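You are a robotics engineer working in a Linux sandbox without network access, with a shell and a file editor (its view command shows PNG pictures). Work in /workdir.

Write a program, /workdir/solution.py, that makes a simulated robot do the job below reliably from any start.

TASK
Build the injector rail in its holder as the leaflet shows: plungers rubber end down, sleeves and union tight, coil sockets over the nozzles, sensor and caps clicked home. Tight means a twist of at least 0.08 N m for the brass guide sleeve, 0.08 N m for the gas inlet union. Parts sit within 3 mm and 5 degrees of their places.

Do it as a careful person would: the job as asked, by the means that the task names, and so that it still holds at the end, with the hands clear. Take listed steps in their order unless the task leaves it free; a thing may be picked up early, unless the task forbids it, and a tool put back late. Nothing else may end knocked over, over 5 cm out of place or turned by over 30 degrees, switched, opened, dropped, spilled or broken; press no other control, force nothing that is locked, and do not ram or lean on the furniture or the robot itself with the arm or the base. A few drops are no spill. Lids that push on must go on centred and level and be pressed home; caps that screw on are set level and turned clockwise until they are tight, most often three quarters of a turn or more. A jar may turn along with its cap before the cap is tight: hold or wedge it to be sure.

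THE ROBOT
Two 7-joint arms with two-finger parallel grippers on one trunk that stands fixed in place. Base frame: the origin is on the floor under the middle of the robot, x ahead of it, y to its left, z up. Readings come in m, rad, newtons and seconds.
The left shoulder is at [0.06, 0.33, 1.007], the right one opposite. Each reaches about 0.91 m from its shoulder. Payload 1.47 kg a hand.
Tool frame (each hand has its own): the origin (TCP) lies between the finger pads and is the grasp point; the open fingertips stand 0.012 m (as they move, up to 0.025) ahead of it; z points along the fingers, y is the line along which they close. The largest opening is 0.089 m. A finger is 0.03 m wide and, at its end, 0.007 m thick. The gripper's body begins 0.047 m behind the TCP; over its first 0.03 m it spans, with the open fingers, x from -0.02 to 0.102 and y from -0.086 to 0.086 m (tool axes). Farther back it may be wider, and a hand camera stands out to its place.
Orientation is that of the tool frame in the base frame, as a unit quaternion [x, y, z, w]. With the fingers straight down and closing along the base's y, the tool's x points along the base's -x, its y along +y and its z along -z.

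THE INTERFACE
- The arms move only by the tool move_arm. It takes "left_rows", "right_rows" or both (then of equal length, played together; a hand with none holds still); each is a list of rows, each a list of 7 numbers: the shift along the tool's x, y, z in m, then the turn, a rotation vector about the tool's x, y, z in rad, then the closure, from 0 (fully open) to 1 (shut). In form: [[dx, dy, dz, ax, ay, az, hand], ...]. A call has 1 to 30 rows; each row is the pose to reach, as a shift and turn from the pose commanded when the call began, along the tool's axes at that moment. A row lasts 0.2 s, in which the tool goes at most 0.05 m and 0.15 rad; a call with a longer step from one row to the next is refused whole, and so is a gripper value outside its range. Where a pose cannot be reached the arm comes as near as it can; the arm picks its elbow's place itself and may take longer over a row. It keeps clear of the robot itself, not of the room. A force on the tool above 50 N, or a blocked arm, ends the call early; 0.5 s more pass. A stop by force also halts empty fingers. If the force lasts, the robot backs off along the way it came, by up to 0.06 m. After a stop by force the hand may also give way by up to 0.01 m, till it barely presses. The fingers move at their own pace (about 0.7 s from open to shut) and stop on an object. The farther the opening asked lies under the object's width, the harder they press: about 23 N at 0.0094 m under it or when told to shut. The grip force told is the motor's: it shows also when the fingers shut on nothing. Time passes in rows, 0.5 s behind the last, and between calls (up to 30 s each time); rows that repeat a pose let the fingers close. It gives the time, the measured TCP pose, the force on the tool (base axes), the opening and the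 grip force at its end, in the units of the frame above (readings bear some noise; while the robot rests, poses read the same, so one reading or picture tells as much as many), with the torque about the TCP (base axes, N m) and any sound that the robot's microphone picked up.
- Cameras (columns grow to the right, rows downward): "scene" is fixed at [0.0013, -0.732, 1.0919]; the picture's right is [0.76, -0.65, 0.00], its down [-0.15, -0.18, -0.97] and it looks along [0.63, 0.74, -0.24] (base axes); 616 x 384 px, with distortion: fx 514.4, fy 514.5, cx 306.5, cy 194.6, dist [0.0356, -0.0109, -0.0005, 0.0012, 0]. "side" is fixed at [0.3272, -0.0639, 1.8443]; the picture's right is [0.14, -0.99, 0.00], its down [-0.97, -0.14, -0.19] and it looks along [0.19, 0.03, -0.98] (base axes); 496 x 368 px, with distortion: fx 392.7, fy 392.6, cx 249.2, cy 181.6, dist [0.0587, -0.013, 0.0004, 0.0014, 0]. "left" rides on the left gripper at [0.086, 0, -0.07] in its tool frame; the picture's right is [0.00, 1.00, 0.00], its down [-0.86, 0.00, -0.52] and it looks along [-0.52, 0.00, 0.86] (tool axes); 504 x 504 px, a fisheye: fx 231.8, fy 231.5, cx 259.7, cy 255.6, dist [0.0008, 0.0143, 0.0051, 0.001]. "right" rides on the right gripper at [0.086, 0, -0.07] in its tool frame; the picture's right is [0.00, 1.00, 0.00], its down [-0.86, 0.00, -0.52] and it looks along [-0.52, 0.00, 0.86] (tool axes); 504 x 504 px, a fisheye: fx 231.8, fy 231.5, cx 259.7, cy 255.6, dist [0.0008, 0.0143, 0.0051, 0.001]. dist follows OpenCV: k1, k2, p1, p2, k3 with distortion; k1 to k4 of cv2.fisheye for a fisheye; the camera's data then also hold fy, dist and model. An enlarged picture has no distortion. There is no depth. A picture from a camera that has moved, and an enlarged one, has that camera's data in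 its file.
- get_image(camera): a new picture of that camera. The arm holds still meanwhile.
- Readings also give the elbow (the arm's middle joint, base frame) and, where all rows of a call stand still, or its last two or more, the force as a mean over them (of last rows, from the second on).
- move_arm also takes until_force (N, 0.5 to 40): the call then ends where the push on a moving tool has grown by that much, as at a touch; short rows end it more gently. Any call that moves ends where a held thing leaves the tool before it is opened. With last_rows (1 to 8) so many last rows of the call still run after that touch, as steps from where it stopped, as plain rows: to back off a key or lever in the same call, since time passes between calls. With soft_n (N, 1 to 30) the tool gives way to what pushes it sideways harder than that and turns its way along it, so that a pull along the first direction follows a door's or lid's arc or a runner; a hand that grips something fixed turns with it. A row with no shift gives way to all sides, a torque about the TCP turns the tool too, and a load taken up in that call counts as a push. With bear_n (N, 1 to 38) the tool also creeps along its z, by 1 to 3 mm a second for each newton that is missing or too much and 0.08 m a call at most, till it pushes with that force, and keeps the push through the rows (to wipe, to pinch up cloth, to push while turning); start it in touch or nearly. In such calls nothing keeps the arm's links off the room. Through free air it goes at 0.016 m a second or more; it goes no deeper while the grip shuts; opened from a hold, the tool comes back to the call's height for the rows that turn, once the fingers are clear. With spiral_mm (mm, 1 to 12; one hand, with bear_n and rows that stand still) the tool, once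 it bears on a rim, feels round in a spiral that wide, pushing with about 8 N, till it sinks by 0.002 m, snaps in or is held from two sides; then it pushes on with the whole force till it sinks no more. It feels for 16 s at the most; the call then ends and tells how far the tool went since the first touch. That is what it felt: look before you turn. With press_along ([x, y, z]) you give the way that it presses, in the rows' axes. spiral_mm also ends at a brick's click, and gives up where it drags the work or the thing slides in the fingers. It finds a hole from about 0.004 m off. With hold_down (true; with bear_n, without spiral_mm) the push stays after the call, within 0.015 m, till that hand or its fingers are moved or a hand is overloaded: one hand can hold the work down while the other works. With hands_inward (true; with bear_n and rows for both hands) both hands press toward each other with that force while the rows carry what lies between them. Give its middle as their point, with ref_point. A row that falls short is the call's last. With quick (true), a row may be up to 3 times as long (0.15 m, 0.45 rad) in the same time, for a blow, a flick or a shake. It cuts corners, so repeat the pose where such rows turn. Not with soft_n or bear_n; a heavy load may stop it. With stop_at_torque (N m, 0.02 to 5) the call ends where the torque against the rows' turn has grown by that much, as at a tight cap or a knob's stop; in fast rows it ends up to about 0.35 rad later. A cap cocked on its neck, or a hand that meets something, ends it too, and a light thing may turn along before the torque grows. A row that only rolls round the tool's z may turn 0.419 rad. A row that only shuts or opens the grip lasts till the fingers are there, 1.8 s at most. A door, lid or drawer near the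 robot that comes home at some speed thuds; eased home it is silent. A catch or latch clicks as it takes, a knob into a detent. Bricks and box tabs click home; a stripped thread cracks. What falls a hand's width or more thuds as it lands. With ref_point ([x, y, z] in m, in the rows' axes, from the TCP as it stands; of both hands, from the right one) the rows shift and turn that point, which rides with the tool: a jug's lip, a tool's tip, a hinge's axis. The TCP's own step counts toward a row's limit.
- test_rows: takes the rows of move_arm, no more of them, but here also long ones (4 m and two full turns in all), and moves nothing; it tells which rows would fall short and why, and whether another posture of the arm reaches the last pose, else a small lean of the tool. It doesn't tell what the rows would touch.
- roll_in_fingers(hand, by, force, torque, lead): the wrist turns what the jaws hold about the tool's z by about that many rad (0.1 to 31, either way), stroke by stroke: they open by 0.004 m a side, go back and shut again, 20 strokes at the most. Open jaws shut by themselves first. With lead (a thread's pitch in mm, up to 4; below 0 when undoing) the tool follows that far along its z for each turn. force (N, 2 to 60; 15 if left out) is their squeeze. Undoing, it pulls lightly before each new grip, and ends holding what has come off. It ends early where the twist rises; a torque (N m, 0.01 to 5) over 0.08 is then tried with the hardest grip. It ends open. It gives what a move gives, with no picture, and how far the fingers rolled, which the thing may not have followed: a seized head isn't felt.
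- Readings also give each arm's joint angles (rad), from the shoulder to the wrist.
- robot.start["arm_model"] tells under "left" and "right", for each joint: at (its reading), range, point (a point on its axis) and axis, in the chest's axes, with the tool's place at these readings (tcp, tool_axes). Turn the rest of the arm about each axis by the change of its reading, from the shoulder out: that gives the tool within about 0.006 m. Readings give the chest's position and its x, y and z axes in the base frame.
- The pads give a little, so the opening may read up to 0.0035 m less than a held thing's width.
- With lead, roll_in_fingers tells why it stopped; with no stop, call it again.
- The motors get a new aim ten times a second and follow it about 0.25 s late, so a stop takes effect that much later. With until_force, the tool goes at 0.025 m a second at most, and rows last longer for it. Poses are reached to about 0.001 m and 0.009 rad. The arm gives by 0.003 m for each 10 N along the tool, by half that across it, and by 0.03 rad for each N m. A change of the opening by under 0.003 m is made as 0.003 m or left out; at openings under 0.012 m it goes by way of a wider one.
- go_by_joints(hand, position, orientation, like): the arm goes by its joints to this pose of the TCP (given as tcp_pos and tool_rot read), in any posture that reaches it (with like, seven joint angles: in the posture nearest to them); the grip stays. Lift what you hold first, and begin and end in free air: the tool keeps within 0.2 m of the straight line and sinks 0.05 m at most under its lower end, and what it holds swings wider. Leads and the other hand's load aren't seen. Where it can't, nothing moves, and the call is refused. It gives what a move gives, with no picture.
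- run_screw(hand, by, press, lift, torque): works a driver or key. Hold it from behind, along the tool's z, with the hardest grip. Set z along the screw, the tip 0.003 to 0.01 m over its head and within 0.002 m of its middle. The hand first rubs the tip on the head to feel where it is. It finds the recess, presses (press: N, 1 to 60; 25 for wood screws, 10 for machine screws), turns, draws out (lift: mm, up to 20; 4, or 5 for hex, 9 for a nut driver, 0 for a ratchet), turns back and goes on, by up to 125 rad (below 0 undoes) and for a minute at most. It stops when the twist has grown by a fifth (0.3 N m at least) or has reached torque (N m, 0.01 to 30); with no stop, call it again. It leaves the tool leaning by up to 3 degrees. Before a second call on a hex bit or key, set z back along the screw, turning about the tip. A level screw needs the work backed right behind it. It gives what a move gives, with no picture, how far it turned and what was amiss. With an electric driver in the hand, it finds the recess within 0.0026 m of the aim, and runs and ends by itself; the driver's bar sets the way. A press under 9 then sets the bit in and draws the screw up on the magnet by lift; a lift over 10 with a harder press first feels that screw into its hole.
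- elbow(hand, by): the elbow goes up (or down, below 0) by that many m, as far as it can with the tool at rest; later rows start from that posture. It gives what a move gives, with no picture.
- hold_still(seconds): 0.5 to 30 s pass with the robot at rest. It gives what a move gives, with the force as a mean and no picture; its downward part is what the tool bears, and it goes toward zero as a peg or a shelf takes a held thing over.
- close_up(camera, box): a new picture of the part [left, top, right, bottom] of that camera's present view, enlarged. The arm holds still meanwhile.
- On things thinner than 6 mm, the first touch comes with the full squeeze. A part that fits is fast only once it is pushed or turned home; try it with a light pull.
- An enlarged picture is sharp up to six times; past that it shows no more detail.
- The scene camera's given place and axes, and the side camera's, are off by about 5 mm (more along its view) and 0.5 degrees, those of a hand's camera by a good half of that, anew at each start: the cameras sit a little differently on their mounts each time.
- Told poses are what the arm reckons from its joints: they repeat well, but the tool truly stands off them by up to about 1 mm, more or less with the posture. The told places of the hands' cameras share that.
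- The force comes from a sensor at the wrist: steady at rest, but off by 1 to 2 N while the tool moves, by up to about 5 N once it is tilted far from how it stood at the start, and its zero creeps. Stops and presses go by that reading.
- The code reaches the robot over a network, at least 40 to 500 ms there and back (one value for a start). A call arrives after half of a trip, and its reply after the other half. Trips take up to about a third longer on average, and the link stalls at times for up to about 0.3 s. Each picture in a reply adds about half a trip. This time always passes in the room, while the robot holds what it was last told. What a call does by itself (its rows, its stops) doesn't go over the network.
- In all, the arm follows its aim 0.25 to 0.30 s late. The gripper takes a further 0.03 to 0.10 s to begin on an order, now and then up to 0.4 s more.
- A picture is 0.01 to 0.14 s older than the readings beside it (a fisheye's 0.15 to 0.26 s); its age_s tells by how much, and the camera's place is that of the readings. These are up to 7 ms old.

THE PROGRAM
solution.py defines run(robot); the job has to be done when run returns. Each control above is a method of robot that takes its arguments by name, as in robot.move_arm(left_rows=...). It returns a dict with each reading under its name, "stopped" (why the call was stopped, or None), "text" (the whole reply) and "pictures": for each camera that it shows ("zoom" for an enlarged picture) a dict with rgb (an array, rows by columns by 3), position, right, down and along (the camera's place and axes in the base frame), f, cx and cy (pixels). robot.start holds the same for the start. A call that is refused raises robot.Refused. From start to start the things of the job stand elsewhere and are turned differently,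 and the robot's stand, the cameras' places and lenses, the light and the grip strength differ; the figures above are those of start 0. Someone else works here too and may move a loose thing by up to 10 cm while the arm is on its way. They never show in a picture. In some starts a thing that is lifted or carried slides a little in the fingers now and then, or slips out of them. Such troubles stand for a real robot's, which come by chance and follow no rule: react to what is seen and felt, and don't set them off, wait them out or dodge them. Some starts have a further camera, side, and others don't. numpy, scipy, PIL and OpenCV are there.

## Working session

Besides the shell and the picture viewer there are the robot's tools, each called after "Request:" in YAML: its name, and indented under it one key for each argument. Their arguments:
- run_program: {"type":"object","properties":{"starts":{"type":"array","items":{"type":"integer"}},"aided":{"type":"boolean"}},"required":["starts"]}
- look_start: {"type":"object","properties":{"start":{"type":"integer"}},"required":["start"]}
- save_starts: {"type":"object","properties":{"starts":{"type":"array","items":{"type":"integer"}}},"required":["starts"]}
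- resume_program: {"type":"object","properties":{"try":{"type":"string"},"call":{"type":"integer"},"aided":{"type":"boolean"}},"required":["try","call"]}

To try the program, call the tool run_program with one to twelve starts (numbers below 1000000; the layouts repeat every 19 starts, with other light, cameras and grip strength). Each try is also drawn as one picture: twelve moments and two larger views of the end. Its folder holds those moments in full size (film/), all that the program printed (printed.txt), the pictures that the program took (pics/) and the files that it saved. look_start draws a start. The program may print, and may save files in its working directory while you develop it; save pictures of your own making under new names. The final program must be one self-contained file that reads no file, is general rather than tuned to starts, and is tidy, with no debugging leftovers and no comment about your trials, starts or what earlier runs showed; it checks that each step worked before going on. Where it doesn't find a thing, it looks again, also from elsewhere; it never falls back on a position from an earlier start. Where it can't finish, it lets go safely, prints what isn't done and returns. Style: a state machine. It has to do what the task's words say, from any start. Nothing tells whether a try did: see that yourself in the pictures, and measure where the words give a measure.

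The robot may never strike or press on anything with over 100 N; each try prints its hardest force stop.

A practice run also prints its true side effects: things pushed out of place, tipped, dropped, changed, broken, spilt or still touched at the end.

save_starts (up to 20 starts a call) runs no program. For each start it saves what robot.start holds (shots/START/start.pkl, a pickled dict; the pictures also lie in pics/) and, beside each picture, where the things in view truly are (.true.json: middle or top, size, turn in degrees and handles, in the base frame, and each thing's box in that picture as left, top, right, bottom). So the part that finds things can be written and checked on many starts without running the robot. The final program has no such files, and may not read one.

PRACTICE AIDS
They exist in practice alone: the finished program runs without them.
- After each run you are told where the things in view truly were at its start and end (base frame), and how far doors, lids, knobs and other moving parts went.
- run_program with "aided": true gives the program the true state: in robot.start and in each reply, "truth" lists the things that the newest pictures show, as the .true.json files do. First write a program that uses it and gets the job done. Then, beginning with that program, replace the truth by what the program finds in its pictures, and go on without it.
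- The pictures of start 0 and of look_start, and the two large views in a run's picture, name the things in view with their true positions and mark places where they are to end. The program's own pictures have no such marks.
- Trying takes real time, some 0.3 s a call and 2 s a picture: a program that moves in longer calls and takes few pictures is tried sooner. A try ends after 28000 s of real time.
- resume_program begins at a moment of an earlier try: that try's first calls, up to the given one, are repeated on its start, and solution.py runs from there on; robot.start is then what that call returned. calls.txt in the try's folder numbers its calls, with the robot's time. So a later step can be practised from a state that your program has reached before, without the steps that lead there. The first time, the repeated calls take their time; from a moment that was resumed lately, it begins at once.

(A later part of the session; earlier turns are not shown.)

```bash
cd /workdir && cat src/a_*.py src/b_*.py src/c_*.py
```

```text
"""Builds the four-cylinder injector rail in its holder, step by step as the leaflet shows.

The hand cameras are calibrated against the bench, every thing is found by colour and then measured by
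fitting its edges, and a state machine takes each part from where it rests to its seat.
Lengths are in m, except in the drawings of the shapes, which are in mm.
"""
from contextlib import suppress
from dataclasses import dataclass
from enum import Enum, auto
from functools import cached_property, lru_cache
from itertools import islice

import cv2
import numpy as np
from scipy.optimize import least_squares
from scipy.spatial import ConvexHull, cKDTree
from scipy.spatial.transform import Rotation

MM = 0.001
EX, EY, UP = np.eye(3)
HANDS = ("left", "right")


# ---------------------------------------------------------------- poses

def turn(vector):
    return Rotation.from_rotvec(vector).as_matrix()


def turn_vector(matrix):
    return Rotation.from_matrix(matrix).as_rotvec()


def unit(vector):
    return vector / np.maximum(np.linalg.norm(vector, axis=-1, keepdims=True), 1e-12)


def level(angle):
    """The level direction at this angle from the base's x."""
    return np.array([np.cos(angle), np.sin(angle), 0.0])


def heading(vector):
    return float(np.arctan2(vector[1], vector[0]))


def angle_between(a, b):
    return float(np.arccos(np.clip(unit(a) @ unit(b), -1, 1)))


def grid(*axes):
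    """Every combination of the given values, one to a row."""
    return np.stack(np.meshgrid(*axes, indexing="ij"), -1).reshape(-1, len(axes))


def shortest_turn(a, b):
    """The smallest rotation that takes direction a to direction b."""
    return turn(unit(np.cross(a, b)) * angle_between(a, b))


class Pose:
    """A place p with axes R."""

    def __init__(self, p=(0, 0, 0), R=None):
        self.p = np.array(p, float)
        self.R = np.eye(3) if R is None else np.array(R, float)

    def __matmul__(self, other):
        return Pose(self.p + self.R @ other.p, self.R @ other.R)

    def inverse(self):
        back = np.linalg.inv(self.R)
        return Pose(-back @ self.p, back)

    def to_world(self, points):
        return np.asarray(points) @ self.R.T + self.p

    def to_local(self, points):
        return (np.asarray(points) - self.p) @ self.R

    def shifted(self, shift):
        return Pose(self.p + shift, self.R)

    def turned(self, matrix, about):
        return Pose(about + matrix @ (self.p - about), matrix @ self.R)

    @property
    def axis(self):
        return self.R[:, 2]


# ---------------------------------------------------------------- shapes

class Solid:
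    """The convex hull of some corners. A blunt edge of it shows only where it is part of the outline."""

    def __init__(self, *corners):
        self.corners = np.vstack(corners) * MM
        hull = ConvexHull(self.corners)
        self.faces, self.neighbours, self.face_normals = hull.simplices, hull.neighbors, hull.equations[:, :3]
        planes = np.unique(hull.equations.round(7), axis=0)
        self.normals, self.offsets = planes[:, :3], -planes[:, 3]

    def moved(self, shift, swing=(0, 0, 0)):
        return Solid(Pose(shift, turn(swing)).to_world(self.corners / MM))

    def edges(self):
        """Each edge as its two ends, the normals of its two faces and whether it is sharp."""
        for (face, corner), other in np.ndenumerate(self.neighbours):
            first, second = self.face_normals[[face, other]]
            if other > face and first @ second < 0.9999:
                yield *self.corners[np.delete(self.faces[face], corner)], first, second, first @ second < 0.82

    def triangles(self):
        """Its faces as triangles, each with its normal as a fourth row."""
        return np.hstack([self.corners[self.faces], self.face_normals[:, None]])


def ring(radius, z, x=0.0, corners=24):
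    angles = np.arange(corners) * 2 * np.pi / corners
    return np.c_[x + radius * np.cos(angles), radius * np.sin(angles), np.full(corners, z)]


def lathe(*profile, x=0.0, corners=24):
    """A turned body from its (radius, z) profile."""
    swell = 1 + (np.pi / corners) ** 2 / 3
    return [Solid(ring(r0 * swell, z0, x, corners), ring(r1 * swell, z1, x, corners))
            for (r0, z0), (r1, z1) in zip(profile, profile[1:]) if z1 > z0]


def hexagon(across, z0, z1, chamfer=0.7):
    profile = (across - 2 * chamfer, z0), (across, z0 + chamfer), (across, z1 - chamfer), (across - 2 * chamfer, z1)
    return Solid(*(ring(width / np.sqrt(3), z, corners=6) for width, z in profile))


def prism(x0, x1, outline):
    """A bar along x with this (y, z) outline."""
    return Solid([(x, *corner) for x in (x0, x1) for corner in outline])


def box(x0, x1, y0, y1, z0, z1, rounding=0.0):
    corners = grid(*((low + rounding, high - rounding) for low, high in ((x0, x1), (y0, y1), (z0, z1))))
    ball = np.vstack([ring(np.cos(angle), np.sin(angle), corners=12) for angle in np.arange(-3, 4) * np.pi / 6])
    return Solid(*corners[:, None] + rounding * ball) if rounding else Solid(corners)


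class Shape:
    """Convex solids listed by their colour, and the rims (radius, x, z, which way they face) of holes along z."""

    def __init__(self, rims=(), spacing=1.5, **paints):
        self.rims, self.spacing = rims, spacing * MM
        self.solids = [solid for solids in paints.values() for solid in solids]
        self.colours = [colour for colour, solids in paints.items() for _ in solids]
        self.normals = np.vstack([solid.normals for solid in self.solids]).astype(np.float32)
        self.offsets = np.concatenate([solid.offsets for solid in self.solids]).astype(np.float32)
        self.firsts = np.cumsum([0] + [len(solid.offsets) for solid in self.solids[:-1]])
        self.corners = np.vstack([solid.corners for solid in self.solids])
        bulks = [np.ptp(solid.corners, axis=0).prod() for solid in self.solids]
        self.middle = np.average([solid.corners.mean(0) for solid in self.solids], 0, bulks)
        self.radius = np.linalg.norm(self.corners - self.middle, axis=1).max()

    @cached_property
    def edges(self):
        """Points along all edges, with their tangents, their two faces' normals, their sharpness and their length."""
        edges = [edge for solid in self.solids for edge in solid.edges()]
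        for radius, x, z, facing in self.rims:
            rim = ring(radius * 1.006, z, x) * MM
            edges += [(a, b, facing * UP, facing * UP, True) for a, b in zip(rim, np.roll(rim, -1, 0))]
        starts, ends, first, second, sharp = (np.array(column) for column in zip(*edges))
        lengths = np.linalg.norm(ends - starts, axis=1)
        counts = np.maximum(1, np.round(lengths / self.spacing)).astype(int)
        edge = np.repeat(np.arange(len(counts)), counts)
        part = np.concatenate([(np.arange(count) + 0.5) / count for count in counts])
        return (starts[edge] + (ends - starts)[edge] * part[:, None], unit(ends - starts)[edge],
                first[edge], second[edge], sharp[edge], (lengths / counts)[edge])

    @cached_property
    def skin(self):
        """Points spread evenly over the outside, with their normals and colours."""
        faces = [(face, colour) for solid, colour in zip(self.solids, self.colours) for face in solid.triangles()]
        a, b, c, normals = np.array([face for face, _ in faces]).transpose(1, 0, 2)
        areas = np.cumsum(np.linalg.norm(np.cross(b - a, c - a), axis=1)) / 2
        steps = np.arange(int(areas[-1] / (1.5 * self.spacing) ** 2)) + 0.5
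        face = np.searchsorted(areas, steps / len(steps) * areas[-1])
        u, v = np.sqrt(steps * 0.7549 % 1)[:, None], (steps * 0.5698 % 1)[:, None]
        points = a[face] + u * (b - a)[face] + u * v * (c - b)[face]
        outside = self.distance(points + 0.2 * MM * normals[face]) > 0
        for radius, x, z, _ in self.rims:
            outside &= np.linalg.norm(points / MM - (x, 0, z), axis=1) > radius
        return points[outside], normals[face][outside], np.array([colour for _, colour in faces])[face][outside]

    @cached_property
    def cloud(self):
        """Points on its faces and sharp edges, to check clearances with."""
        return np.vstack([self.skin[0], self.edges[0][self.edges[4]]])

    def hides(self, points, eye, grow=-0.12 * MM):
        """Which of these points the shape covers, seen from the eye (all in its own frame)."""
        near = points.astype(np.float32) @ self.normals.T - self.offsets - np.float32(grow)
        far = eye.astype(np.float32) @ self.normals.T - self.offsets - np.float32(grow)
        with np.errstate(divide="ignore", invalid="ignore"):
            crossing = near / (near - far)
        enter = np.where(near > 0, np.where(far > 0, 2, crossing), 0)
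        leave = np.where((near <= 0) & (far > 0), crossing, 1)
        return (np.maximum.reduceat(enter, self.firsts, 1) < np.minimum.reduceat(leave, self.firsts, 1)).any(1)

    def edges_seen(self, eye):
        """The points, tangents and lengths of the edges that show from the eye."""
        points, tangents, first, second, sharp, lengths = self.edges
        first, second = (((eye - points) * normals).sum(1) > 0 for normals in (first, second))
        index = np.flatnonzero((first != second) | (first & sharp))
        index = index[~self.hides(points[index], eye)]
        return points[index], tangents[index], lengths[index]

    def distance(self, points):
        """How far points of its own frame are from the shape, at least; below zero inside."""
        beyond = points.astype(np.float32) @ self.normals.T - self.offsets
        return np.maximum.reduceat(beyond, self.firsts, 1).min(1)


# ---------------------------------------------------------------- the things of the job

class Kind:
    """A sort of thing.

    rests: each (tilt, spin) in degrees in which it can rest besides upright.
    jaws: where it can be gripped, as (closing direction, width, middle); the first is the grip for seating it.
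    spare_jaws: the same for a last resort.
    A turned thing looks the same all round its z, and a closing direction of None is any across that.
    """

    def __init__(self, name, count, shape, rests=(), jaws=(), spare_jaws=(), turned=False):
        self.name, self.count, self.shape, self.turned, self.usual_jaws = name, count, shape, turned, len(jaws)
        self.jaws = [(closing, width * MM, np.array(middle) * MM) for closing, width, middle in (*jaws, *spare_jaws)]
        self.rests = []
        for tilt, spin in ((0, 0), *rests):
            axes = turn(EY * np.radians(tilt)) @ turn(UP * np.radians(spin))
            self.rests.append(Pose(-axes @ shape.middle * (1, 1, 0) - UP * (shape.corners @ axes[2]).min(), axes))


class Thing:
    """One thing, where it was last seen."""

    def __init__(self, kind, pose):
        self.kind, self.shape, self.pose = kind, kind.shape, pose

    @property
    def middle(self):
        return self.pose.to_world(self.shape.middle)

    @property
    def bottom(self):
        return self.pose.to_world(self.shape.corners)[:, 2].min()

    @property
    def top(self):
        return self.pose.to_world(self.shape.corners)[:, 2].max()

    @property
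    def tilt(self):
        return angle_between(self.pose.axis, UP)

    @property
    def nearest_rest(self):
        """The way of resting that it is nearest to."""
        rests = self.kind.rests
        if self.kind.turned:
            spin = Pose(R=turn(UP * (np.pi - heading(self.pose.R[2]))))
            rests = [Pose(R=turn(EY * angle_between(rest.axis, UP))) @ spin for rest in rests]
        return max(rests, key=lambda rest: rest.R[2] @ self.pose.R[2])

    @property
    def settling(self):
        """The turn that takes it into its nearest rest."""
        return shortest_turn(self.pose.R @ self.nearest_rest.R[2], UP)

    @property
    def askew(self):
        """Whether it leans on something instead of resting freely."""
        return np.linalg.norm(turn_vector(self.settling)) > np.radians(2.5)

    def settled(self):
        """The thing as it will rest when it is let go on the bench."""
        corners = self.pose.to_world(self.shape.corners)
        tipped = Thing(self.kind, self.pose.turned(self.settling, corners[np.argmin(corners[:, 2])]))
        return Thing(self.kind, tipped.pose.shifted(-UP * tipped.bottom))


def wall(x0, x1, inner, outer):
    """A wall of the holder, chamfered on its inner side."""
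    return prism(x0, x1, [(inner, 8), (outer, 8), (outer, 22), (inner + 2 * np.sign(inner), 22), (inner, 20)])


def round_jaws(width, heights, length):
    """Grips across a turned part at these heights, and the one from end to end."""
    return [*((None, width, (0, 0, height)) for height in heights), (UP, length, (0, 0, length / 2))]


STATIONS = (-63, -21, 21, 63)
SENSOR_PORT, UNION_PORT = -104.5, 104.5
RAIL_HEIGHT, HOLDER_FLOOR, BLOCK_HEIGHT, BLOCK_HOLE_FLOOR = 30, 8, 22, 10
BLOCK_HOLES = (-72, -36, 0, 36, 72)
# The corners of the bent plate round a coil, as (y, z) on its outside and on its inside.
YOKE = np.array([[(-13, 0), (-13, 1.5)], [(15.7, 0), (15, 1.5)], [(15.7, 31), (15, 29.5)], [(-13, 31), (-13, 29.5)]])

LEAFLET = Kind("leaflet", 1, Shape(spacing=8, steel=[prism(-212, 212, [(0, 0), (190, 0), (147, 265)])]))
HOLDER = Kind("holder", 1, Shape(
    spacing=2.5,
    black=[box(-150, 150, -31.2, 31.2, 0, HOLDER_FLOOR), wall(-121, 121, 17.4, 25),
           wall(-121, -90.7, -17.4, -25), wall(90.7, 121, -17.4, -25),
           *(wall(-25, 25, 120.7, 129.6).moved((0, 0, 0), UP * side * np.pi / 2) for side in (-1, 1))],
    steel=[*lathe((7.8, 8), (7.8, 9.5), x=-140.6), *lathe((7.8, 8), (7.8, 9.5), x=140.6)]))
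BLOCK = Kind("block", 1, Shape(
    [(7, x, BLOCK_HEIGHT, 1) for x in BLOCK_HOLES], 2.5, wood=[box(-90, 90, -26, 26, 0, BLOCK_HEIGHT)]))
RAIL = Kind("rail", 1, Shape(
    [(6.4, SENSOR_PORT, RAIL_HEIGHT, 1), (8.2, UNION_PORT, RAIL_HEIGHT, 1),
     *((9.6, x, RAIL_HEIGHT, 1) for x in STATIONS)], 2,
    steel=[box(-120, 120, -17, 17, 0, RAIL_HEIGHT)],
    brass=[solid.moved((x, -17, 10.5), EX * np.pi / 2) for x in STATIONS
           for solid in lathe((5, 0), (5, 4), (3, 4), (3, 19), corners=12)]),
    [(90, -90)], [(EY, 34, (0, 0, 24.5)), (UP, 30, (0, -14, 15))])
PLUNGER = Kind("plunger", 4, Shape(
    spacing=1.2, black=lathe((5, 0), (5.5, 0.5), (5.5, 1.5)), steel=lathe((6, 1.5), (6, 35), (5.1, 36))),
    [(90, 0), (180, 0)], round_jaws(12, (30, 26, 18, 8), 36), turned=True)
SLEEVE = Kind("sleeve", 4, Shape(
    [(6.6, 0, 0, -1)],
    brass=[*lathe((8.2, 0), (9, 0.8), (9, 6)), hexagon(22, 6, 14),
           *lathe((8, 14), (8, 44), (7, 45), (5, 45), (5, 51), (4, 52))]),
    [(95.6, 30)], round_jaws(16, (37, 33, 28, 41), 52), [(None, 24.3, (0, 0, 10))], turned=True)
SENSOR = Kind("sensor", 1, Shape(
    brass=lathe((5.2, 0), (6, 0.8), (6, 10)), blue=lathe((10, 10), (10, 22.7), (8.7, 24), (7, 24), (7, 34.5))),
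    [(90, 0)], round_jaws(20, (21, 18, 24.5), 34.5), [(None, 14, (0, 0, 31)), (None, 12, (0, 0, 3.5))], turned=True)
UNION = Kind("union", 1, Shape(
    [(4, 0, 43, 1)],
    steel=[*lathe((7.1, 0), (7.9, 0.8), (7.9, 7)), hexagon(21, 7, 17), *lathe((6, 17), (6, 23.8)),
           *(barb for z in (23.8, 30.2, 36.6) for barb in lathe((6.8, z), (5.8, z + 6.4)))]),
    [(97, 30)], round_jaws(13.5, (28, 33, 37), 43), [(None, 23.2, (0, 0, 12))], turned=True)
COIL = Kind("coil", 4, Shape(
    [(8.2, 0, 31, 1), (8.2, 0, 0, -1)],
    brass=[prism(-12, 12, YOKE[side:side + 2].reshape(4, 2)) for side in range(3)],
    red=[box(-14, 14, -15, 15, 1.5, 29.5, 2.5)], black=[box(-7.9, 7.9, -27, -14.8, 17.5, 27.1)]),
    [(90, 0), (90, 180), (90, -90), (54.5, 90), (180, 0)],
    [(EX, 28, (0, 0, 26.5)), (EY, 42.7, (0, -5.65, 23)), (EX, 28, (0, 0, 7)),
     *((UP, 31, (x, y, 15.5)) for x, y in ((8, 0), (-8, 0), (0, -9)))])
CAP = Kind("cap", 4, Shape([(5.2, 0, 0, -1)], 1.2, black=lathe((9.9, 0), (9.9, 10.5), (8.4, 12))),
           [(90, 0), (180, 0)], round_jaws(19.8, (9.5, 3), 12), turned=True)
SMALL_PARTS = (COIL, SENSOR, SLEEVE, UNION, CAP, PLUNGER)
KINDS = (LEAFLET, HOLDER, BLOCK, RAIL, *SMALL_PARTS)


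@dataclass
class Step:
    """A step of the leaflet, in mm: its places along the rail and the height of a part's foot when it is home,
    when it first meets what it goes into, and when it is in but not yet fastened."""
    kind: Kind
    places: tuple
    home: float
    entry: float
    loose: float
    fastening: str = None


STEPS = (
    Step(RAIL, (0,), 0, 14, 0),
    Step(PLUNGER, STATIONS, 14, 30, 14),
    Step(SLEEVE, STATIONS, 25, 50, 29, "screw"),
    Step(SENSOR, (SENSOR_PORT,), 20, 30, 22, "click"),
    Step(UNION, (UNION_PORT,), 23, 30, 28, "screw"),
    Step(COIL, STATIONS, 39, 77, 39),
    Step(CAP, STATIONS, 70, 77, 71, "click"))


class Seat:
    """The place of one part in the finished rail. depth and slack are its entry and its loose height over home;
    play is how far beside its place a part in it may seem to be, and room is how far the fingers can open there."""

    def __init__(self, step, place, scene):
        self.kind, self.fastening, self.scene = step.kind, step.fastening, scene
        self.offset = Pose(np.array([place, 0, step.home]) * MM)
        self.depth, self.slack = (step.entry - step.home) * MM, (step.loose - step.home) * MM
        self.name = step.kind.name + (f" {'ABCD'[step.places.index(place)]}" if len(step.places) > 1 else "")
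        self.play = (4 if step.kind is RAIL else 2.2) * MM
        self.room = (4 if step.kind is COIL else 7) * MM
        self.part = None

    @property
    def pose(self):
        if self.kind is RAIL:
            return self.scene.all(HOLDER)[0].pose.shifted(UP * HOLDER_FLOOR * MM)
        return self.scene.all(RAIL)[0].pose @ self.offset

    @property
    def covered(self):
        """Whether a later part is home over this seat."""
        return any(seat.part and seat.offset.p[0] == self.offset.p[0] and seat.offset.p[2] > self.offset.p[2]
                   for seat in self.scene.seats)

    def pose_for(self, thing, height=0.0):
        """The pose of a part at a height over home; a turned one keeps its spin."""
        home = self.pose
        axes = shortest_turn(thing.pose.axis, home.axis) @ thing.pose.R if self.kind.turned else home.R
        return Pose(home.p + home.axis * height, axes)

    def misses(self, thing):
        """How far a part is beside its seat, how high over it, and by what angle it is turned from it."""
        miss = self.pose_for(thing).inverse() @ thing.pose
        return np.linalg.norm(miss.p[:2]), miss.p[2], np.linalg.norm(turn_vector(miss.R))

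    def take(self, part):
        """Counts a part as home. The rail stays where it was measured; the others are centred on their places."""
        self.part, home = part, self.pose
        axes = shortest_turn(part.pose.axis, home.axis) @ part.pose.R
        part.pose = Pose((*part.pose.p[:2], home.p[2]) if self.kind is RAIL else home.p, axes)

    def holds(self, thing):
        """Whether a part is in this seat at all, home or not."""
        aside, height, _ = self.misses(thing)
        return thing.kind is self.kind and aside < self.play and height < self.depth and thing.tilt < np.radians(6)


# ---------------------------------------------------------------- the gripper's shape

WRIST = Shape(steel=lathe((35, -55), (55, -25), (55, 25), (35, 55), corners=8))


def finger_tip(opening):
    """How far ahead of the TCP the fingertips stand."""
    return np.sqrt(0.055 ** 2 - (opening / 2 - 0.009) ** 2) - 0.0297


@lru_cache(maxsize=None)
def _hand_shapes(opening):
    half, tip = opening / 2, finger_tip(opening * MM) / MM
    root, knee, knee_depth = tip - 42, 54.5 + 0.8 * half, tip - 62 - 0.36 * half
    pad = [(-16, root), (16, root), (16, tip - 2), (14, tip), (-14, tip), (-16, tip - 2)]
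    rib = [(half + 6, root), (half + 13.5, root), (half + 13.5, tip - 12), (half + 11, tip - 9.5), (half + 6, tip - 9.5)]
    finger = [Solid(*([(x, y, z) for x, z in pad] for y in (half, half + 6.8))), prism(-8, 8, rib),
              prism(-16, 16, [(half + 2, root), (half + 14, root), (half + 15, root - 8), (24, -77), (9, -77)]),
              prism(-8, 8, [(half + 14, root), (knee, knee_depth), (knee, knee_depth - 8), (45, -95), (20, -77)])]
    palm = Solid(*(grid(across, (-along, along), [z])
                   for across, along, z in (((-20, 24), 45, -47), ((-25, 30), 52, -55), ((-37, 37), 53, -125))))
    front = finger + [solid.moved((0, 0, 0), UP * np.pi) for solid in finger] + [palm]
    rear = [*lathe((50, -300), (50, -120), corners=8), box(-56.5, -30, -17, 17, -121, -82),
            box(70, 112, -17, 17, -102, -60), box(20, 80, -10, 10, -130, -80)]
    return Shape(black=front), Shape(black=front + rear)


def finger_shape(opening):
    """What the hand camera sees of its gripper, in the tool frame."""
    return _hand_shapes(round(opening / MM * 2) / 2)[0]


def hand_shape(opening):
    """The whole gripper with its camera, in the tool frame."""
    return _hand_shapes(round(opening / MM * 2) / 2)[1]


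# ---------------------------------------------------------------- arms

UPPER_ARM, FOREARM, FOREARM_KINK, WRIST_OFFSET, TOOL_LENGTH = 0.2977, 0.3511, 0.222, 0.076, 0.2468
FULL_OPENING = 0.0888
USUAL_BENCH_HEIGHT = 0.74
DOWNWARD = np.diag([-1.0, 1.0, -1.0])


class Setback(Exception):
    """A step did not go as planned; the state machine takes stock and tries again."""


def tool_axes(yaw, lean=(0.0, 0.0, 0.0)):
    """Fingers down, turned by yaw about the vertical, then leaned by a level rotation vector."""
    return turn(lean) @ turn(UP * yaw) @ DOWNWARD


def yaw_and_lean(axes):
    upright = shortest_turn(UP, -axes[:, 2])
    return heading((upright.T @ axes @ DOWNWARD)[:, 0]), turn_vector(upright)


def closure_for(opening):
    """The gripper order that gives this opening."""
    return float(np.clip(1 - opening / FULL_OPENING, 0, 1))


def between(start, corners, step):
    """Poses along straight lines from the start through the corners, a row's step apart."""
    poses = []
    for corner in corners:
        swing = turn_vector(start.R.T @ corner.R)
        count = int(np.ceil(max(np.linalg.norm(corner.p - start.p) / step, np.linalg.norm(swing) / 0.13, 1e-9)))
        poses += [Pose(start.p + (corner.p - start.p) * part, start.R @ turn(swing * part))
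                  for part in np.arange(1, count + 1) / count]
        start = corner
    return poses


class Arm:
    """One arm with its gripper: what it can reach, and its moves. Heights count from the bench as it finds it."""

    def __init__(self, robot, hand, readings):
        self.robot, self.hand, self.readings = robot, hand, readings
        self.side = 1 if hand == "left" else -1
        self.told_shoulder = np.add(readings["chest position"], robot.start["arm_model"][hand]["point"][1])
        self.bench = USUAL_BENCH_HEIGHT
        self.closure = 0.0

    def reading(self, name):
        return np.array(self.readings[f"{self.hand}_{name}"])

    def told_pose(self):
        return Pose(self.reading("tcp_pos"), Rotation.from_quat(self.reading("tool_rot")).as_matrix())

    @property
    def pose(self):
        return self.told_pose().shifted(-UP * self.bench)

    @property
    def shoulder(self):
        return self.told_shoulder - UP * self.bench

    @property
    def width(self):
        return float(self.reading("width"))

    @property
    def twist(self):
        """How far the upper arm or the forearm has rolled; they wander as the arm moves about."""
        joints = self.reading("joint angles")
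        return max(abs(joints[2]), 0.4 * abs(joints[4]))

    def is_at(self, goal):
        miss = self.pose.inverse() @ goal
        return np.linalg.norm(miss.p) < 3 * MM and np.linalg.norm(turn_vector(miss.R)) < 0.03

    def call(self, control, **arguments):
        reply = getattr(self.robot, control)(**arguments)
        self.readings.update(reply)
        return reply

    def posture(self, places, axes, swivel=0.0):
        """For tool poses: the reach to spare, the roll of the last joint, the bend of the wrist, the wrist's place,
        and the angle between the way that the wrist bends and straight down."""
        ahead = axes[..., 2]
        flange = places - TOOL_LENGTH * ahead
        forearm = unit(flange - self.shoulder)
        for _ in range(6):
            out = unit(forearm - (forearm * ahead).sum(-1, keepdims=True) * ahead)
            line = flange - WRIST_OFFSET * out - self.shoulder
            span = np.linalg.norm(line, axis=-1, keepdims=True)
            line = line / span
            rise = unit(UP - line[..., 2:] * line)
            rise = np.cos(swivel) * rise + np.sin(swivel) * self.side * np.cross(rise, line)
            cosine = (FOREARM ** 2 + span ** 2 - UPPER_ARM ** 2) / (2 * FOREARM * span)
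            dip = np.arccos(np.clip(cosine, -1, 1)) + FOREARM_KINK
            forearm = unit(forearm + np.cos(dip) * line - np.sin(dip) * rise)
        roll = np.arctan2(-(out * axes[..., 1]).sum(-1), (out * axes[..., 0]).sum(-1))
        bend = np.arccos(np.clip((forearm * ahead).sum(-1), -1, 1))
        over = np.sin(dip) * line + np.cos(dip) * rise
        askew = np.arccos(np.clip(-(over * ahead).sum(-1) / np.maximum(np.sin(bend), 1e-6), -1, 1))
        return UPPER_ARM + FOREARM - span[..., 0], roll, bend, flange - WRIST_OFFSET * out, askew

    def strain(self, places, axes):
        """For tool poses: 0 where the arm is at ease, more near its limits and infinite beyond them."""
        spare, roll, bend, wrist, askew = self.posture(places, axes)
        from_other_arm = np.linalg.norm(wrist - self.shoulder * (1, -1, 1), axis=-1)
        margins = np.array([(spare - 0.004) / 0.04, (0.45 - spare) / 0.08, (2.85 - np.abs(roll)) / 0.7,
                            (bend - 0.33) / 0.3, (2.5 - bend) / 0.4, (1.9 - askew) / 0.5, (from_other_arm - 0.28) / 0.08])
        return np.where(margins.min(0) > 0, (np.maximum(1 - margins, 0) ** 2).sum(0), np.inf)

    def way(self, start, goal, roll):
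        """Poses along a straight line that turn the way round which keeps the last joint off its stops."""
        (yaw0, lean0), (yaw1, lean1) = yaw_and_lean(start.R), yaw_and_lean(goal.R)
        ways = []
        for swing in (yaw1 - yaw0 + np.pi) % (2 * np.pi) - np.pi + 2 * np.pi * np.array([0, -1, 1]):
            count = int(np.ceil((abs(swing) + np.linalg.norm(lean1 - lean0)) / 0.9 + 1e-9))
            poses = [Pose(start.p + (goal.p - start.p) * part,
                          tool_axes(yaw0 + swing * part, lean0 + (lean1 - lean0) * part))
                     for part in np.arange(count + 1) / count]
            rolls = self.posture(np.array([pose.p for pose in poses]), np.array([pose.R for pose in poses]), 0.4)[1]
            end = np.unwrap(np.r_[roll, rolls])[-1]
            ways.append((abs(end) + 0.03 * abs(swing), end, poses[1:]))
        return min(ways, key=lambda way: way[0])[1:]

    def route(self, goals):
        """The corners of a path from here through the goals."""
        poses, roll = [self.pose], -self.side * self.reading("joint angles")[6]
        for goal in goals:
            roll, more = self.way(poses[-1], goal, roll)
            poses += more
        return poses[1:]

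    def rows(self, poses):
        """Poses as rows, with turn vectors that run on smoothly past half a turn."""
        here, swing, rows = self.pose.inverse(), np.zeros(3), []
        for step in (here @ pose for pose in poses):
            short = turn_vector(step.R)
            long = short - 2 * np.pi * unit(short)
            swing = long if np.linalg.norm(long - swing) < np.linalg.norm(short - swing) else short
            rows.append([*step.p, *swing, self.closure])
        return {f"{self.hand}_rows": rows}

    def can_follow(self, corners):
        """Whether the joints allow this path, from the posture that the arm has now."""
        return "every row is in reach" in self.robot.test_rows(**self.rows(corners))["text"]

    def follow(self, corners, step, **options):
        """Goes along straight lines through the corners and comes to rest, unless it is stopped or falls short."""
        poses = between(self.pose, corners, step) + [corners[-1]] * 2
        while True:
            part, poses = poses[:24], poses[24:]
            reply = self.call("move_arm", **self.rows(part), **options)
            if reply["stopped"] or not poses or ("out of reach" in reply["text"] and not self.is_at(part[-1])):
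                return reply

    def go_by_joints(self, goal):
        """Goes to a pose near the shoulder, in the posture that has the elbow up."""
        like = [-self.side * heading(goal.p - self.shoulder), -0.6, 0.0, 2.3, 0.0, 1.4,
                -self.side * self.posture(goal.p, goal.R)[1]]
        self.call("go_by_joints", hand=self.hand, position=list(goal.p + UP * self.bench),
                  orientation=list(Rotation.from_matrix(goal.R).as_quat()), like=like)

    def set_opening(self, opening):
        self.closure = closure_for(opening)
        return self.call("move_arm", **self.rows([self.pose]))
```

```bash
cd /workdir && cat src/d_*.py src/e_*.py
```

```text
# ---------------------------------------------------------------- pictures

# Each colour as its log red/green, log blue/green and log green beside the bench's, and how far these spread.
COLOURS = {
    "bench": ((0, 0, -0.05), (0.05, 0.04, 0.25)),
    "steel": ((0.22, 0.16, 0.45), (0.06, 0.07, 0.35)),
    "black": ((0.26, 0.19, -0.6), (0.08, 0.07, 0.28)),
    "wood": ((0.62, -0.08, -0.05), (0.1, 0.08, 0.3)),
    "brass": ((0.42, -0.4, 0.3), (0.09, 0.13, 0.4)),
    "red": ((1.15, -0.15, -0.7), (0.22, 0.15, 0.4)),
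    "blue": ((-0.35, 0.8, -0.1), (0.25, 0.22, 0.45)),
}
COLOUR_INDEX = {colour: index for index, colour in enumerate(COLOURS)}
SHINY = ("steel", "brass")


def told_pose(picture):
    axes = np.array([picture["right"], picture["down"], picture["along"]]).T
    return Pose(picture["position"], Rotation.from_matrix(axes).as_matrix())


class View:
    """An enlarged picture from a hand camera."""

    def __init__(self, picture, eye):
        self.rgb, self.eye, self.told = picture["rgb"], eye, told_pose(picture)
        self.f, self.centre = picture["f"], np.array([picture["cx"], picture["cy"]])
        self.size = np.array(self.rgb.shape[1::-1])
        self.fingers = finger_shape(eye.arm.width)

    @cached_property
    def pose(self):
        return (self.told @ self.eye.correction).shifted(-UP * self.eye.arm.bench)

    @cached_property
    def tool(self):
        return (self.told @ self.eye.mount.inverse()).shifted(-UP * self.eye.arm.bench)

    def forget(self, *names):
        for name in names:
            vars(self).pop(name, None)

    def project(self, points):
        local = self.pose.to_local(points)
        return local[..., :2] / np.maximum(local[..., 2:], 1e-4) * self.f + self.centre

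    def holds(self, pixels, margin=0):
        inside = (pixels >= margin) & (pixels <= self.size - 1 - margin)
        return inside[..., 0] & inside[..., 1]

    def rays(self, pixels):
        return np.concatenate([(pixels - self.centre) / self.f, np.ones_like(pixels[..., :1])], -1)

    def on_bench(self, pixels):
        """Where the rays through these pixels meet the bench."""
        pose = self.pose
        rays = self.rays(pixels) @ pose.R.T
        return pose.p - rays * pose.p[2] / np.minimum(rays[..., 2:], -1e-3)

    def from_above(self, image, corner, pitch, size, blend=cv2.INTER_LINEAR):
        """A level rectangle of an image of this view, with x along the columns and y along the rows."""
        pose = self.pose
        lens = np.array([[self.f, 0, self.centre[0]], [0, self.f, self.centre[1]], [0, 0, 1]])
        warp = lens @ pose.R.T @ np.array([EX * pitch, EY * pitch, corner - pose.p]).T
        return cv2.warpPerspective(image, warp, size, flags=cv2.WARP_INVERSE_MAP | blend)

    def mask(self, solids, pose, grow=0):
        """The pixels that these solids cover."""
        mask = np.zeros(self.rgb.shape[:2], np.uint8)
        for solid in solids:
            corners = pose.to_world(solid.corners)
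            ahead = self.pose.to_local(corners)[:, 2] > 0.01
            if ahead.sum() > 2:
                hull = cv2.convexHull(np.round(self.project(corners[ahead])).astype(np.int32))
                cv2.fillConvexPoly(mask, hull, 1)
        return cv2.dilate(mask, np.ones((2 * grow + 1,) * 2, np.uint8)) > 0

    def tints(self):
        tones = np.log(cv2.GaussianBlur(self.rgb.astype(np.float32), (0, 0), 0.9) + 6)
        return np.dstack([tones[..., 0] - tones[..., 1], tones[..., 2] - tones[..., 1], tones[..., 1]])

    def bench_among(self, tints):
        """The bench's tint and brightness in this picture."""
        coarse = tints[::4, ::4]
        bench = (np.abs(coarse[..., :2] - self.eye.bench_tint) < 0.09).all(2)
        return np.median(coarse[bench], 0) if bench.sum() > 50 else np.r_[self.eye.bench_tint, 4.6]

    @cached_property
    def likeness(self):
        """For each colour, how much each pixel speaks for it (100) or against it (-100); 0 on the hand."""
        tints = self.tints()
        coarse, usual = np.ascontiguousarray(tints[::4, ::4]), self.bench_among(tints)
        weight = (np.abs(coarse - usual) < (0.1, 0.1, 0.6)).all(2).astype(np.float32)
        local = ((cv2.GaussianBlur(coarse * weight[..., None], (0, 0), 7) + 1e-3 * usual)
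                 / (cv2.GaussianBlur(weight, (0, 0), 7)[..., None] + 1e-3))
        tints -= cv2.resize(local.astype(np.float32), tuple(self.size))
        gaps = np.array([np.sqrt(np.square(tints - np.float32(centre)) @ np.float32(spread) ** -2)
                         for centre, spread in COLOURS.values()])
        rival = np.minimum(np.minimum(gaps[0], 3.5), gaps.min(0) + 1.5)
        likeness = np.clip((rival - gaps) / 1.5, -1, 1)
        likeness[0] = np.clip((3 - gaps[0]) / 1.5, -1, 1)
        likeness[:, self.mask(self.fingers.solids, self.tool, 3)] = 0
        return (likeness * 100).astype(np.int8)

    def explain(self, thing):
        """Pixels that a known thing accounts for say nothing about other things."""
        for colour in set(thing.shape.colours):
            solids = [solid for solid, own in zip(thing.shape.solids, thing.shape.colours) if own == colour]
            covered = self.mask(solids, thing.pose, 2 + int(self.f / 200))
            if (thing.kind, colour) in ((HOLDER, "black"), (BLOCK, "wood"), (RAIL, "steel")):
                covered &= self.likeness[1:].max(0) <= np.maximum(self.likeness[COLOUR_INDEX[colour]], 30)
            self.likeness[:, covered] = 0


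class Eye:
    """A hand camera."""

    def __init__(self, arm, picture):
        self.arm, self.lens = arm, {key: picture[key] for key in ("f", "cx", "cy", "dist")}
        self.size = np.array(picture["rgb"].shape[1::-1])
        self.mount = arm.told_pose().inverse() @ told_pose(picture)
        self.correction = Pose()
        self.bench_tint = None

    def pixel(self, direction):
        """Where a direction in the camera's axes falls in its fisheye picture."""
        angle = angle_between(direction, UP)
        bent = angle * (1 + self.lens["dist"] @ angle ** np.array([2, 4, 6, 8]))
        return np.array([self.lens["cx"], self.lens["cy"]]) + self.lens["f"] * bent * unit(direction[:2])

    def enlarge(self, direction, half_angle):
        half = np.clip(half_angle * self.lens["f"], self.size[0] / 12, self.size[0] / 4)
        middle = np.clip(self.pixel(direction), half, self.size - half - 1)
        frame = [int(round(value)) for value in (*(middle - half), *(middle + half))]
        return View(self.arm.robot.close_up(camera=self.arm.hand, box=frame)["pictures"]["zoom"], self)

    def wide_view(self):
        """The widest picture that the fingers hardly reach into."""
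        return self.enlarge(np.array([0, -0.29, 1]), 0.52)

    def close_view(self, point, radius):
        """A picture of what lies within this radius of a point."""
        direction = (self.arm.pose @ self.mount @ self.correction).to_local(point)
        return self.enlarge(direction, radius / np.linalg.norm(direction))

    def calibrate(self, views):
        """Finds the bench's tint and height and the camera's true seat, from the marks on the bench."""
        tints = np.vstack([view.tints()[::6, ::6, :2].reshape(-1, 2) for view in views])
        self.bench_tint = np.median(tints[tints[:, 0] < np.percentile(tints[:, 0], 60)], 0)
        for search, wobble in ((20, False), (5, True)):
            matches = match_marks(views, search)
            if len(matches) < 60:
                raise Setback(f"the {self.arm.hand} camera finds too few marks on the bench")
            self._adjust(views, matches, wobble)
            for view in views:
                view.forget("pose", "tool", *["likeness"] * wobble)

    def _adjust(self, views, matches, wobble):
        """Makes matched rays meet on the bench; with wobble each view may be off a little by itself."""
        places, axes = np.array([view.told.p for view in views]), np.array([view.told.R for view in views])

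        def misses(values):
            errors = values[:6] + (values[7:].reshape(-1, 6) if wobble else np.zeros((len(views), 6)))
            eyes, turned = places + np.einsum("nij,nj->ni", axes, errors[:, :3]), axes @ turn(errors[:, 3:])
            spots = []
            for columns in (matches[:, :4], matches[:, 4:]):
                view = columns[:, 0].astype(int)
                rays = np.einsum("nij,nj->ni", turned[view], columns[:, 1:])
                spots.append(eyes[view, :2] + rays[:, :2] * (values[6] - eyes[view, 2:]) / rays[:, 2:])
            miss = (spots[0] - spots[1]).ravel() / (0.3 * MM)
            return np.r_[miss / (1 + miss ** 2) ** 0.25, (values[7:].reshape(-1, 2, 3) / [[3e-4], [1e-3]]).ravel()]

        guess = np.r_[self.correction.p, turn_vector(self.correction.R), self.arm.bench, [0] * 6 * len(views) * wobble]
        best = least_squares(misses, guess, x_scale=1e-3, ftol=1e-4).x
        self.correction, self.arm.bench = Pose(best[:3], turn(best[3:6])), best[6]


def match_marks(views, search, half=16, pitch=0.7 * MM, reach=0.48):
    """Pairs of (view, ray) that point at the same scratch on the bench."""
    grains, masks, matches = [], [], []
    for view in views:
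        bench = cv2.morphologyEx((view.likeness[0] > 0).astype(np.uint8), cv2.MORPH_CLOSE, np.ones((5, 5)))
        masks.append(cv2.erode(bench, np.ones((31, 31)), borderValue=0))
        red = np.log(view.rgb[..., 0].astype(np.float32) + 3)
        grains.append(cv2.GaussianBlur(red, (0, 0), 0.8) - cv2.GaussianBlur(red, (0, 0), 4))

    def patch(index, spot, width):
        return views[index].from_above(grains[index], spot - width * pitch * (EX + EY), pitch, (2 * width + 1,) * 2)

    for first, view in enumerate(views):
        marks = cv2.goodFeaturesToTrack(grains[first], 45, 0.02, 22, mask=masks[first], blockSize=11)
        for spot in [] if marks is None else view.on_bench(marks[:, 0].astype(float)):
            for second, other in enumerate(views):
                pixel = other.project(spot)
                if (second == first or max(np.linalg.norm(spot - each.pose.p) for each in (view, other)) > reach
                        or not other.holds(pixel) or not masks[second][int(pixel[1]), int(pixel[0])]):
                    continue
                peak = sharp_peak(cv2.matchTemplate(patch(second, spot, half + search), patch(first, spot, half),
                                                    cv2.TM_CCOEFF_NORMED))
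                if peak is not None:
                    twin = spot + np.r_[peak - search, 0] * pitch
                    matches.append([first, *view.rays(view.project(spot)), second, *other.rays(other.project(twin))])
    return np.array(matches)


def sharp_peak(scores):
    """The column and row of the highest score, to a fraction, if it is high and falls off to all sides."""
    _, best, _, (column, row) = cv2.minMaxLoc(scores)
    if best < 0.72 or not (0 < column < len(scores) - 1 and 0 < row < len(scores) - 1):
        return None
    near = scores[row - 1:row + 2, column - 1:column + 2]
    slope = np.array([near[1, 2] - near[1, 0], near[2, 1] - near[0, 1]]) / 2
    twist = (near[2, 2] + near[0, 0] - near[0, 2] - near[2, 0]) / 4
    bend = np.array([[near[1, 2] + near[1, 0] - 2 * best, twist], [twist, near[2, 1] + near[0, 1] - 2 * best]])
    return (column, row) - np.linalg.solve(bend, slope) if np.linalg.eigvalsh(bend)[1] < -0.008 else None


# ---------------------------------------------------------------- measuring things by their edges

def in_sight(view, points, thing, covers):
    """Which of these points of a thing are in the picture and behind neither the fingers nor another thing."""
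    keep = view.holds(view.project(points), 4)
    covers = [(cover.shape, cover.pose) for cover in covers if cover is not thing
              and np.linalg.norm(cover.middle - thing.middle) < cover.shape.radius + thing.shape.radius + 0.06]
    for shape, pose in [(view.fingers, view.tool), *covers]:
        keep[keep] = ~shape.hides(pose.to_local(points[keep]), pose.to_local(view.pose.p),
                                  0.5 * MM if shape is view.fingers else -0.2 * MM)
    return keep


def edge_marks(view, thing, reach, covers, pivot):
    """For each edge point in sight: the offsets and strengths of the picture's edges across it, its weight,
    how its offset grows with a shift and a turn about the pivot, and the size of a pixel there."""
    camera = view.pose
    points, tangents, lengths = thing.shape.edges_seen(thing.pose.to_local(camera.p))
    points, tangents = thing.pose.to_world(points), tangents @ thing.pose.R.T
    keep = in_sight(view, points, thing, covers)
    if keep.sum() < 8:
        return None
    points, tangents, lengths = points[keep], tangents[keep], lengths[keep]
    pixels, sight = view.project(points), unit(points - camera.p)
    across = np.cross(sight, tangents)
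    weights = lengths * np.linalg.norm(across, axis=1)
    across = unit(across)
    along = unit(view.project(points + 1e-4 * tangents) - pixels)
    normal = np.c_[-along[:, 1], along[:, 0]]
    gain = ((view.project(points + 1e-4 * across) - pixels) * normal).sum(1) / 1e-4
    gain = np.where(np.abs(gain) < 1, 1, gain)

    step = max(0.5, np.median(np.abs(gain)) * 0.1 * MM)
    steps = np.arange(-(count := int(reach * np.median(np.abs(gain)) / step) + 8), count + 1) * step
    lines = pixels[:, None] + steps[:, None] * normal[:, None]
    profile = sum(np.sqrt(cv2.remap(view.rgb, (lines + side * along[:, None]).astype(np.float32), None,
                                    cv2.INTER_LINEAR, borderMode=cv2.BORDER_REPLICATE) + np.float32(4))
                  for side in np.array([-2, 0, 2]) * step) / 3
    kernel = np.arange(-5, 6) * np.exp(-np.arange(-5, 6) ** 2 / 6)
    slope = np.linalg.norm(cv2.filter2D(profile, -1, kernel[None] / kernel[6:].sum()), axis=2)
    before, here, after = slope[:, :-2], slope[:, 1:-1], slope[:, 2:]
    strength = np.where((here > before) & (here >= after), here ** 2 / (here ** 2 + 0.5), 0)
    offsets = steps[1:-1] + step * (after - before) / (2 * np.maximum(2 * here - before - after, 1e-6))
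    best = np.argsort(-strength * np.exp(-(steps[1:-1] / steps[-1]) ** 2), axis=1)[:, :6]
    return (np.take_along_axis(offsets, best, 1) / gain[:, None], np.take_along_axis(strength, best, 1), weights,
            np.c_[across, np.cross(points - pivot, across)], 1 / np.abs(gain))


def fit_edges(thing, views, spread, axes=np.eye(3), reach=4 * MM, covers=(), riders=()):
    """Moves a thing, with any that ride on it, onto their edges in the views. spread tells how far it may shift
    and turn along the axes. Gives the fitted thing and the share of the edges that the pictures show."""
    expected, thing = thing, Thing(thing.kind, thing.pose)
    freedoms = np.kron(np.eye(2), axes) * np.maximum(spread, 1e-6)
    share = 0.0
    for blurs in ((reach / 4, reach / 6, reach / 9), (0.5 * MM, 0.4 * MM, 0.3 * MM), (0.25 * MM,) * 4):
        group = [thing, *(Thing(rider.kind, thing.pose @ expected.pose.inverse() @ rider.pose) for rider in riders)]
        marks = [edge_marks(view, member, reach, [*covers, *group], thing.middle) for view in views for member in group]
        marks = [mark for mark in marks if mark is not None]
        if not marks:
            return thing, 0.0
        offsets, strength, lengths, rates, pixel = (np.concatenate(column) for column in zip(*marks))
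        weights = lengths * min(1 / (2 * MM), 30 * len(views) ** 0.5 / lengths.sum())

        def support(change, blur):
            misses = offsets - (change @ rates.T)[..., None]
            return strength * np.exp(-0.5 * misses ** 2 / (blur ** 2 + (0.5 * pixel[:, None]) ** 2))

        change = np.zeros(6)
        if reach > 2 * MM:
            loosest = np.argsort(spread[:3])[1:]
            trials = grid(*[np.linspace(-0.75, 0.75, 9) * reach] * 2) @ np.c_[axes.T[loosest], np.zeros((2, 3))]
            change = trials[np.argmax(support(trials, reach / 8).max(2) @ lengths)]
        strayed = np.linalg.solve(freedoms, np.r_[thing.middle - expected.middle,
                                                  turn_vector(thing.pose.R @ expected.pose.R.T)])
        for blur in np.repeat(blurs, 3):
            pulls = support(change, blur)
            total = pulls.sum(1)
            aims = (pulls * offsets).sum(1) / (total + 1e-9)
            scaled = rates @ freedoms
            trust = scaled.T * weights * total / (total + 0.15) / (0.3 * MM) ** 2
            change = freedoms @ np.linalg.solve(trust @ scaled + np.eye(6), trust @ aims - strayed)
        thing.pose = thing.pose.turned(turn(change[3:]), thing.middle).shifted(change[:3])
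        share = support(change, 0.4 * MM).max(1) @ lengths / lengths.sum()
        reach = 1.5 * MM
    return thing, float(share)


def foot_likeness(view, thing, height, covers):
    """How much the end face at this height looks like the foot, from -1 to 1. A plunger's rubber is dark, where
    steel is lighter or mirrors the green bench; a cap's hole is darker than the ring round it."""
    tints, samples = view.tints(), []
    for radii in ((2, 3, 4), (6.5, 7, 7.5))[:1 + (thing.kind is CAP)]:
        points = thing.pose.to_world(np.vstack([ring(radius, height / MM, corners=10) for radius in radii]) * MM)
        columns, rows = np.round(view.project(points[in_sight(view, points, thing, covers)])).astype(int).T
        if len(rows) < 10:
            return 0.0
        samples.append(np.median(tints[rows, columns], 0))
    redness, _, brightness = samples[0] - (samples[1] if thing.kind is CAP else view.bench_among(tints))
    darkness = -brightness - 0.3 if thing.kind is CAP else 1.5 * min(redness, 0.25) - brightness - 1
    return float(np.clip(darkness / 0.4, -1, 1))


def right_way_round(thing, views, covers):
    """A thing's pose, turned end for end if it is a plunger or a cap whose foot shows at its other end."""
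    length, against = thing.shape.corners[:, 2].max(), 0.0
    for view in views if thing.kind in (PLUNGER, CAP) else ():
        eye = thing.pose.to_local(view.pose.p)
        height, side = (length, 1) if eye[2] > length / 2 else (0.0, -1)
        facing = side * unit(eye - UP * height)[2]
        if facing > 0.25:
            against += side * facing * foot_likeness(view, thing, height, covers)
    return thing.pose @ Pose(UP * length, turn(EX * np.pi)) if against > 0 else thing.pose


# ---------------------------------------------------------------- finding things by their colours

MAP_CORNER, MAP_PITCH, MAP_SIZE = np.array([0.2, -0.7, 0.0]), 2 * MM, (450, 700)
SIGHT_RANGE = 0.48


def colour_map(views, colours, height):
    """How much the views agree on these colours at this height, over the whole bench."""
    total, weight = np.zeros((2, *MAP_SIZE[::-1]), np.float32)
    for view in views:
        likeness = view.likeness[[COLOUR_INDEX[colour] for colour in colours]].max(0)
        seen = view.from_above((likeness.astype(np.int16) + 150).astype(np.uint8), MAP_CORNER + UP * height,
                               MAP_PITCH, MAP_SIZE, cv2.INTER_NEAREST)
        reach = np.sqrt(max(SIGHT_RANGE ** 2 - (view.pose.p[2] - height) ** 2, 0))
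        below = np.round((view.pose.p - MAP_CORNER)[:2] / MAP_PITCH).astype(int)
        near = cv2.circle(np.zeros_like(seen), below.tolist(), int(reach / MAP_PITCH), 1, -1) * (seen > 0)
        total += (seen - np.float32(150)) * near
        weight += near
    return total / (weight + 0.2) / 100


def map_points(rows, columns):
    return MAP_CORNER + np.c_[columns, rows, np.zeros(len(rows))] * MAP_PITCH


def colour_agreement(shape, pose, shifts, views):
    """For each shift of the pose: how much colour the shape accounts for, and how well it agrees, from -1 to 1."""
    points, normals, colours = (column[::max(1, len(shape.skin[0]) // 400)] for column in shape.skin)
    index, shiny = np.array([COLOUR_INDEX[colour] for colour in colours]), np.isin(colours, SHINY)
    points, normals = pose.to_world(points), normals @ pose.R.T
    total, weight = np.zeros((2, len(shifts)))
    for view in views:
        sight = unit(view.pose.p - points)
        facing = (sight * normals).sum(1)
        mirrors_bench = 2 * facing * normals[:, 2] < sight[:, 2]
        seen = (facing > 0) & ~(shiny & mirrors_bench)
        pixels = view.project(points[seen] + shifts[:, None])
        inside = view.holds(pixels)
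        columns, rows = np.moveaxis(np.where(inside[..., None], pixels + 0.5, 0).astype(int), -1, 0)
        total += (view.likeness[index[seen], rows, columns] * inside) @ facing[seen] / 100
        weight += inside @ facing[seen]
    return total, total / (weight + 1)


def match_colours(shape, starts, views, free=False):
    """From the best of the starts, moves a shape until its colours fit best: level, or freely in all ways.
    Gives how much colour it accounts for, how well it agrees, and its pose."""
    stride, swing, best = max(3 * MM, shape.radius / 12), np.pi / 18 * (1 + free), (-np.inf,)
    steps = grid(*[(-1, 0, 1)] * 3) if free else grid(np.arange(-2, 3), np.arange(-2, 3), [0])
    turns = np.vstack([np.zeros(3), np.eye(3), -np.eye(3)]) if free else np.outer((0, -1, 1) if len(starts) > 1 else [0], UP)
    while stride > MM:
        before = best[0]
        for pose in starts:
            total, agreement = colour_agreement(shape, pose, steps * stride, views)
            i = np.argmax(total)
            if total[i] > best[0] + 1e-6:
                best = total[i], agreement[i], pose.shifted(steps[i] * stride)
        if best[0] < before + 0.02 * abs(best[0]) + 1:
            stride, swing = stride / 2, swing / 2
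        starts = [best[2].turned(turn(axis * swing), best[2].to_world(shape.middle)) for axis in turns]
    return best


def views_of(points, views, most):
    """The nearest views that show one of these points."""
    showing = [view for view in views if view.holds(view.project(points), 8).any()]
    return sorted(showing, key=lambda view: np.linalg.norm(view.pose.p - points.mean(0)))[:most]
```

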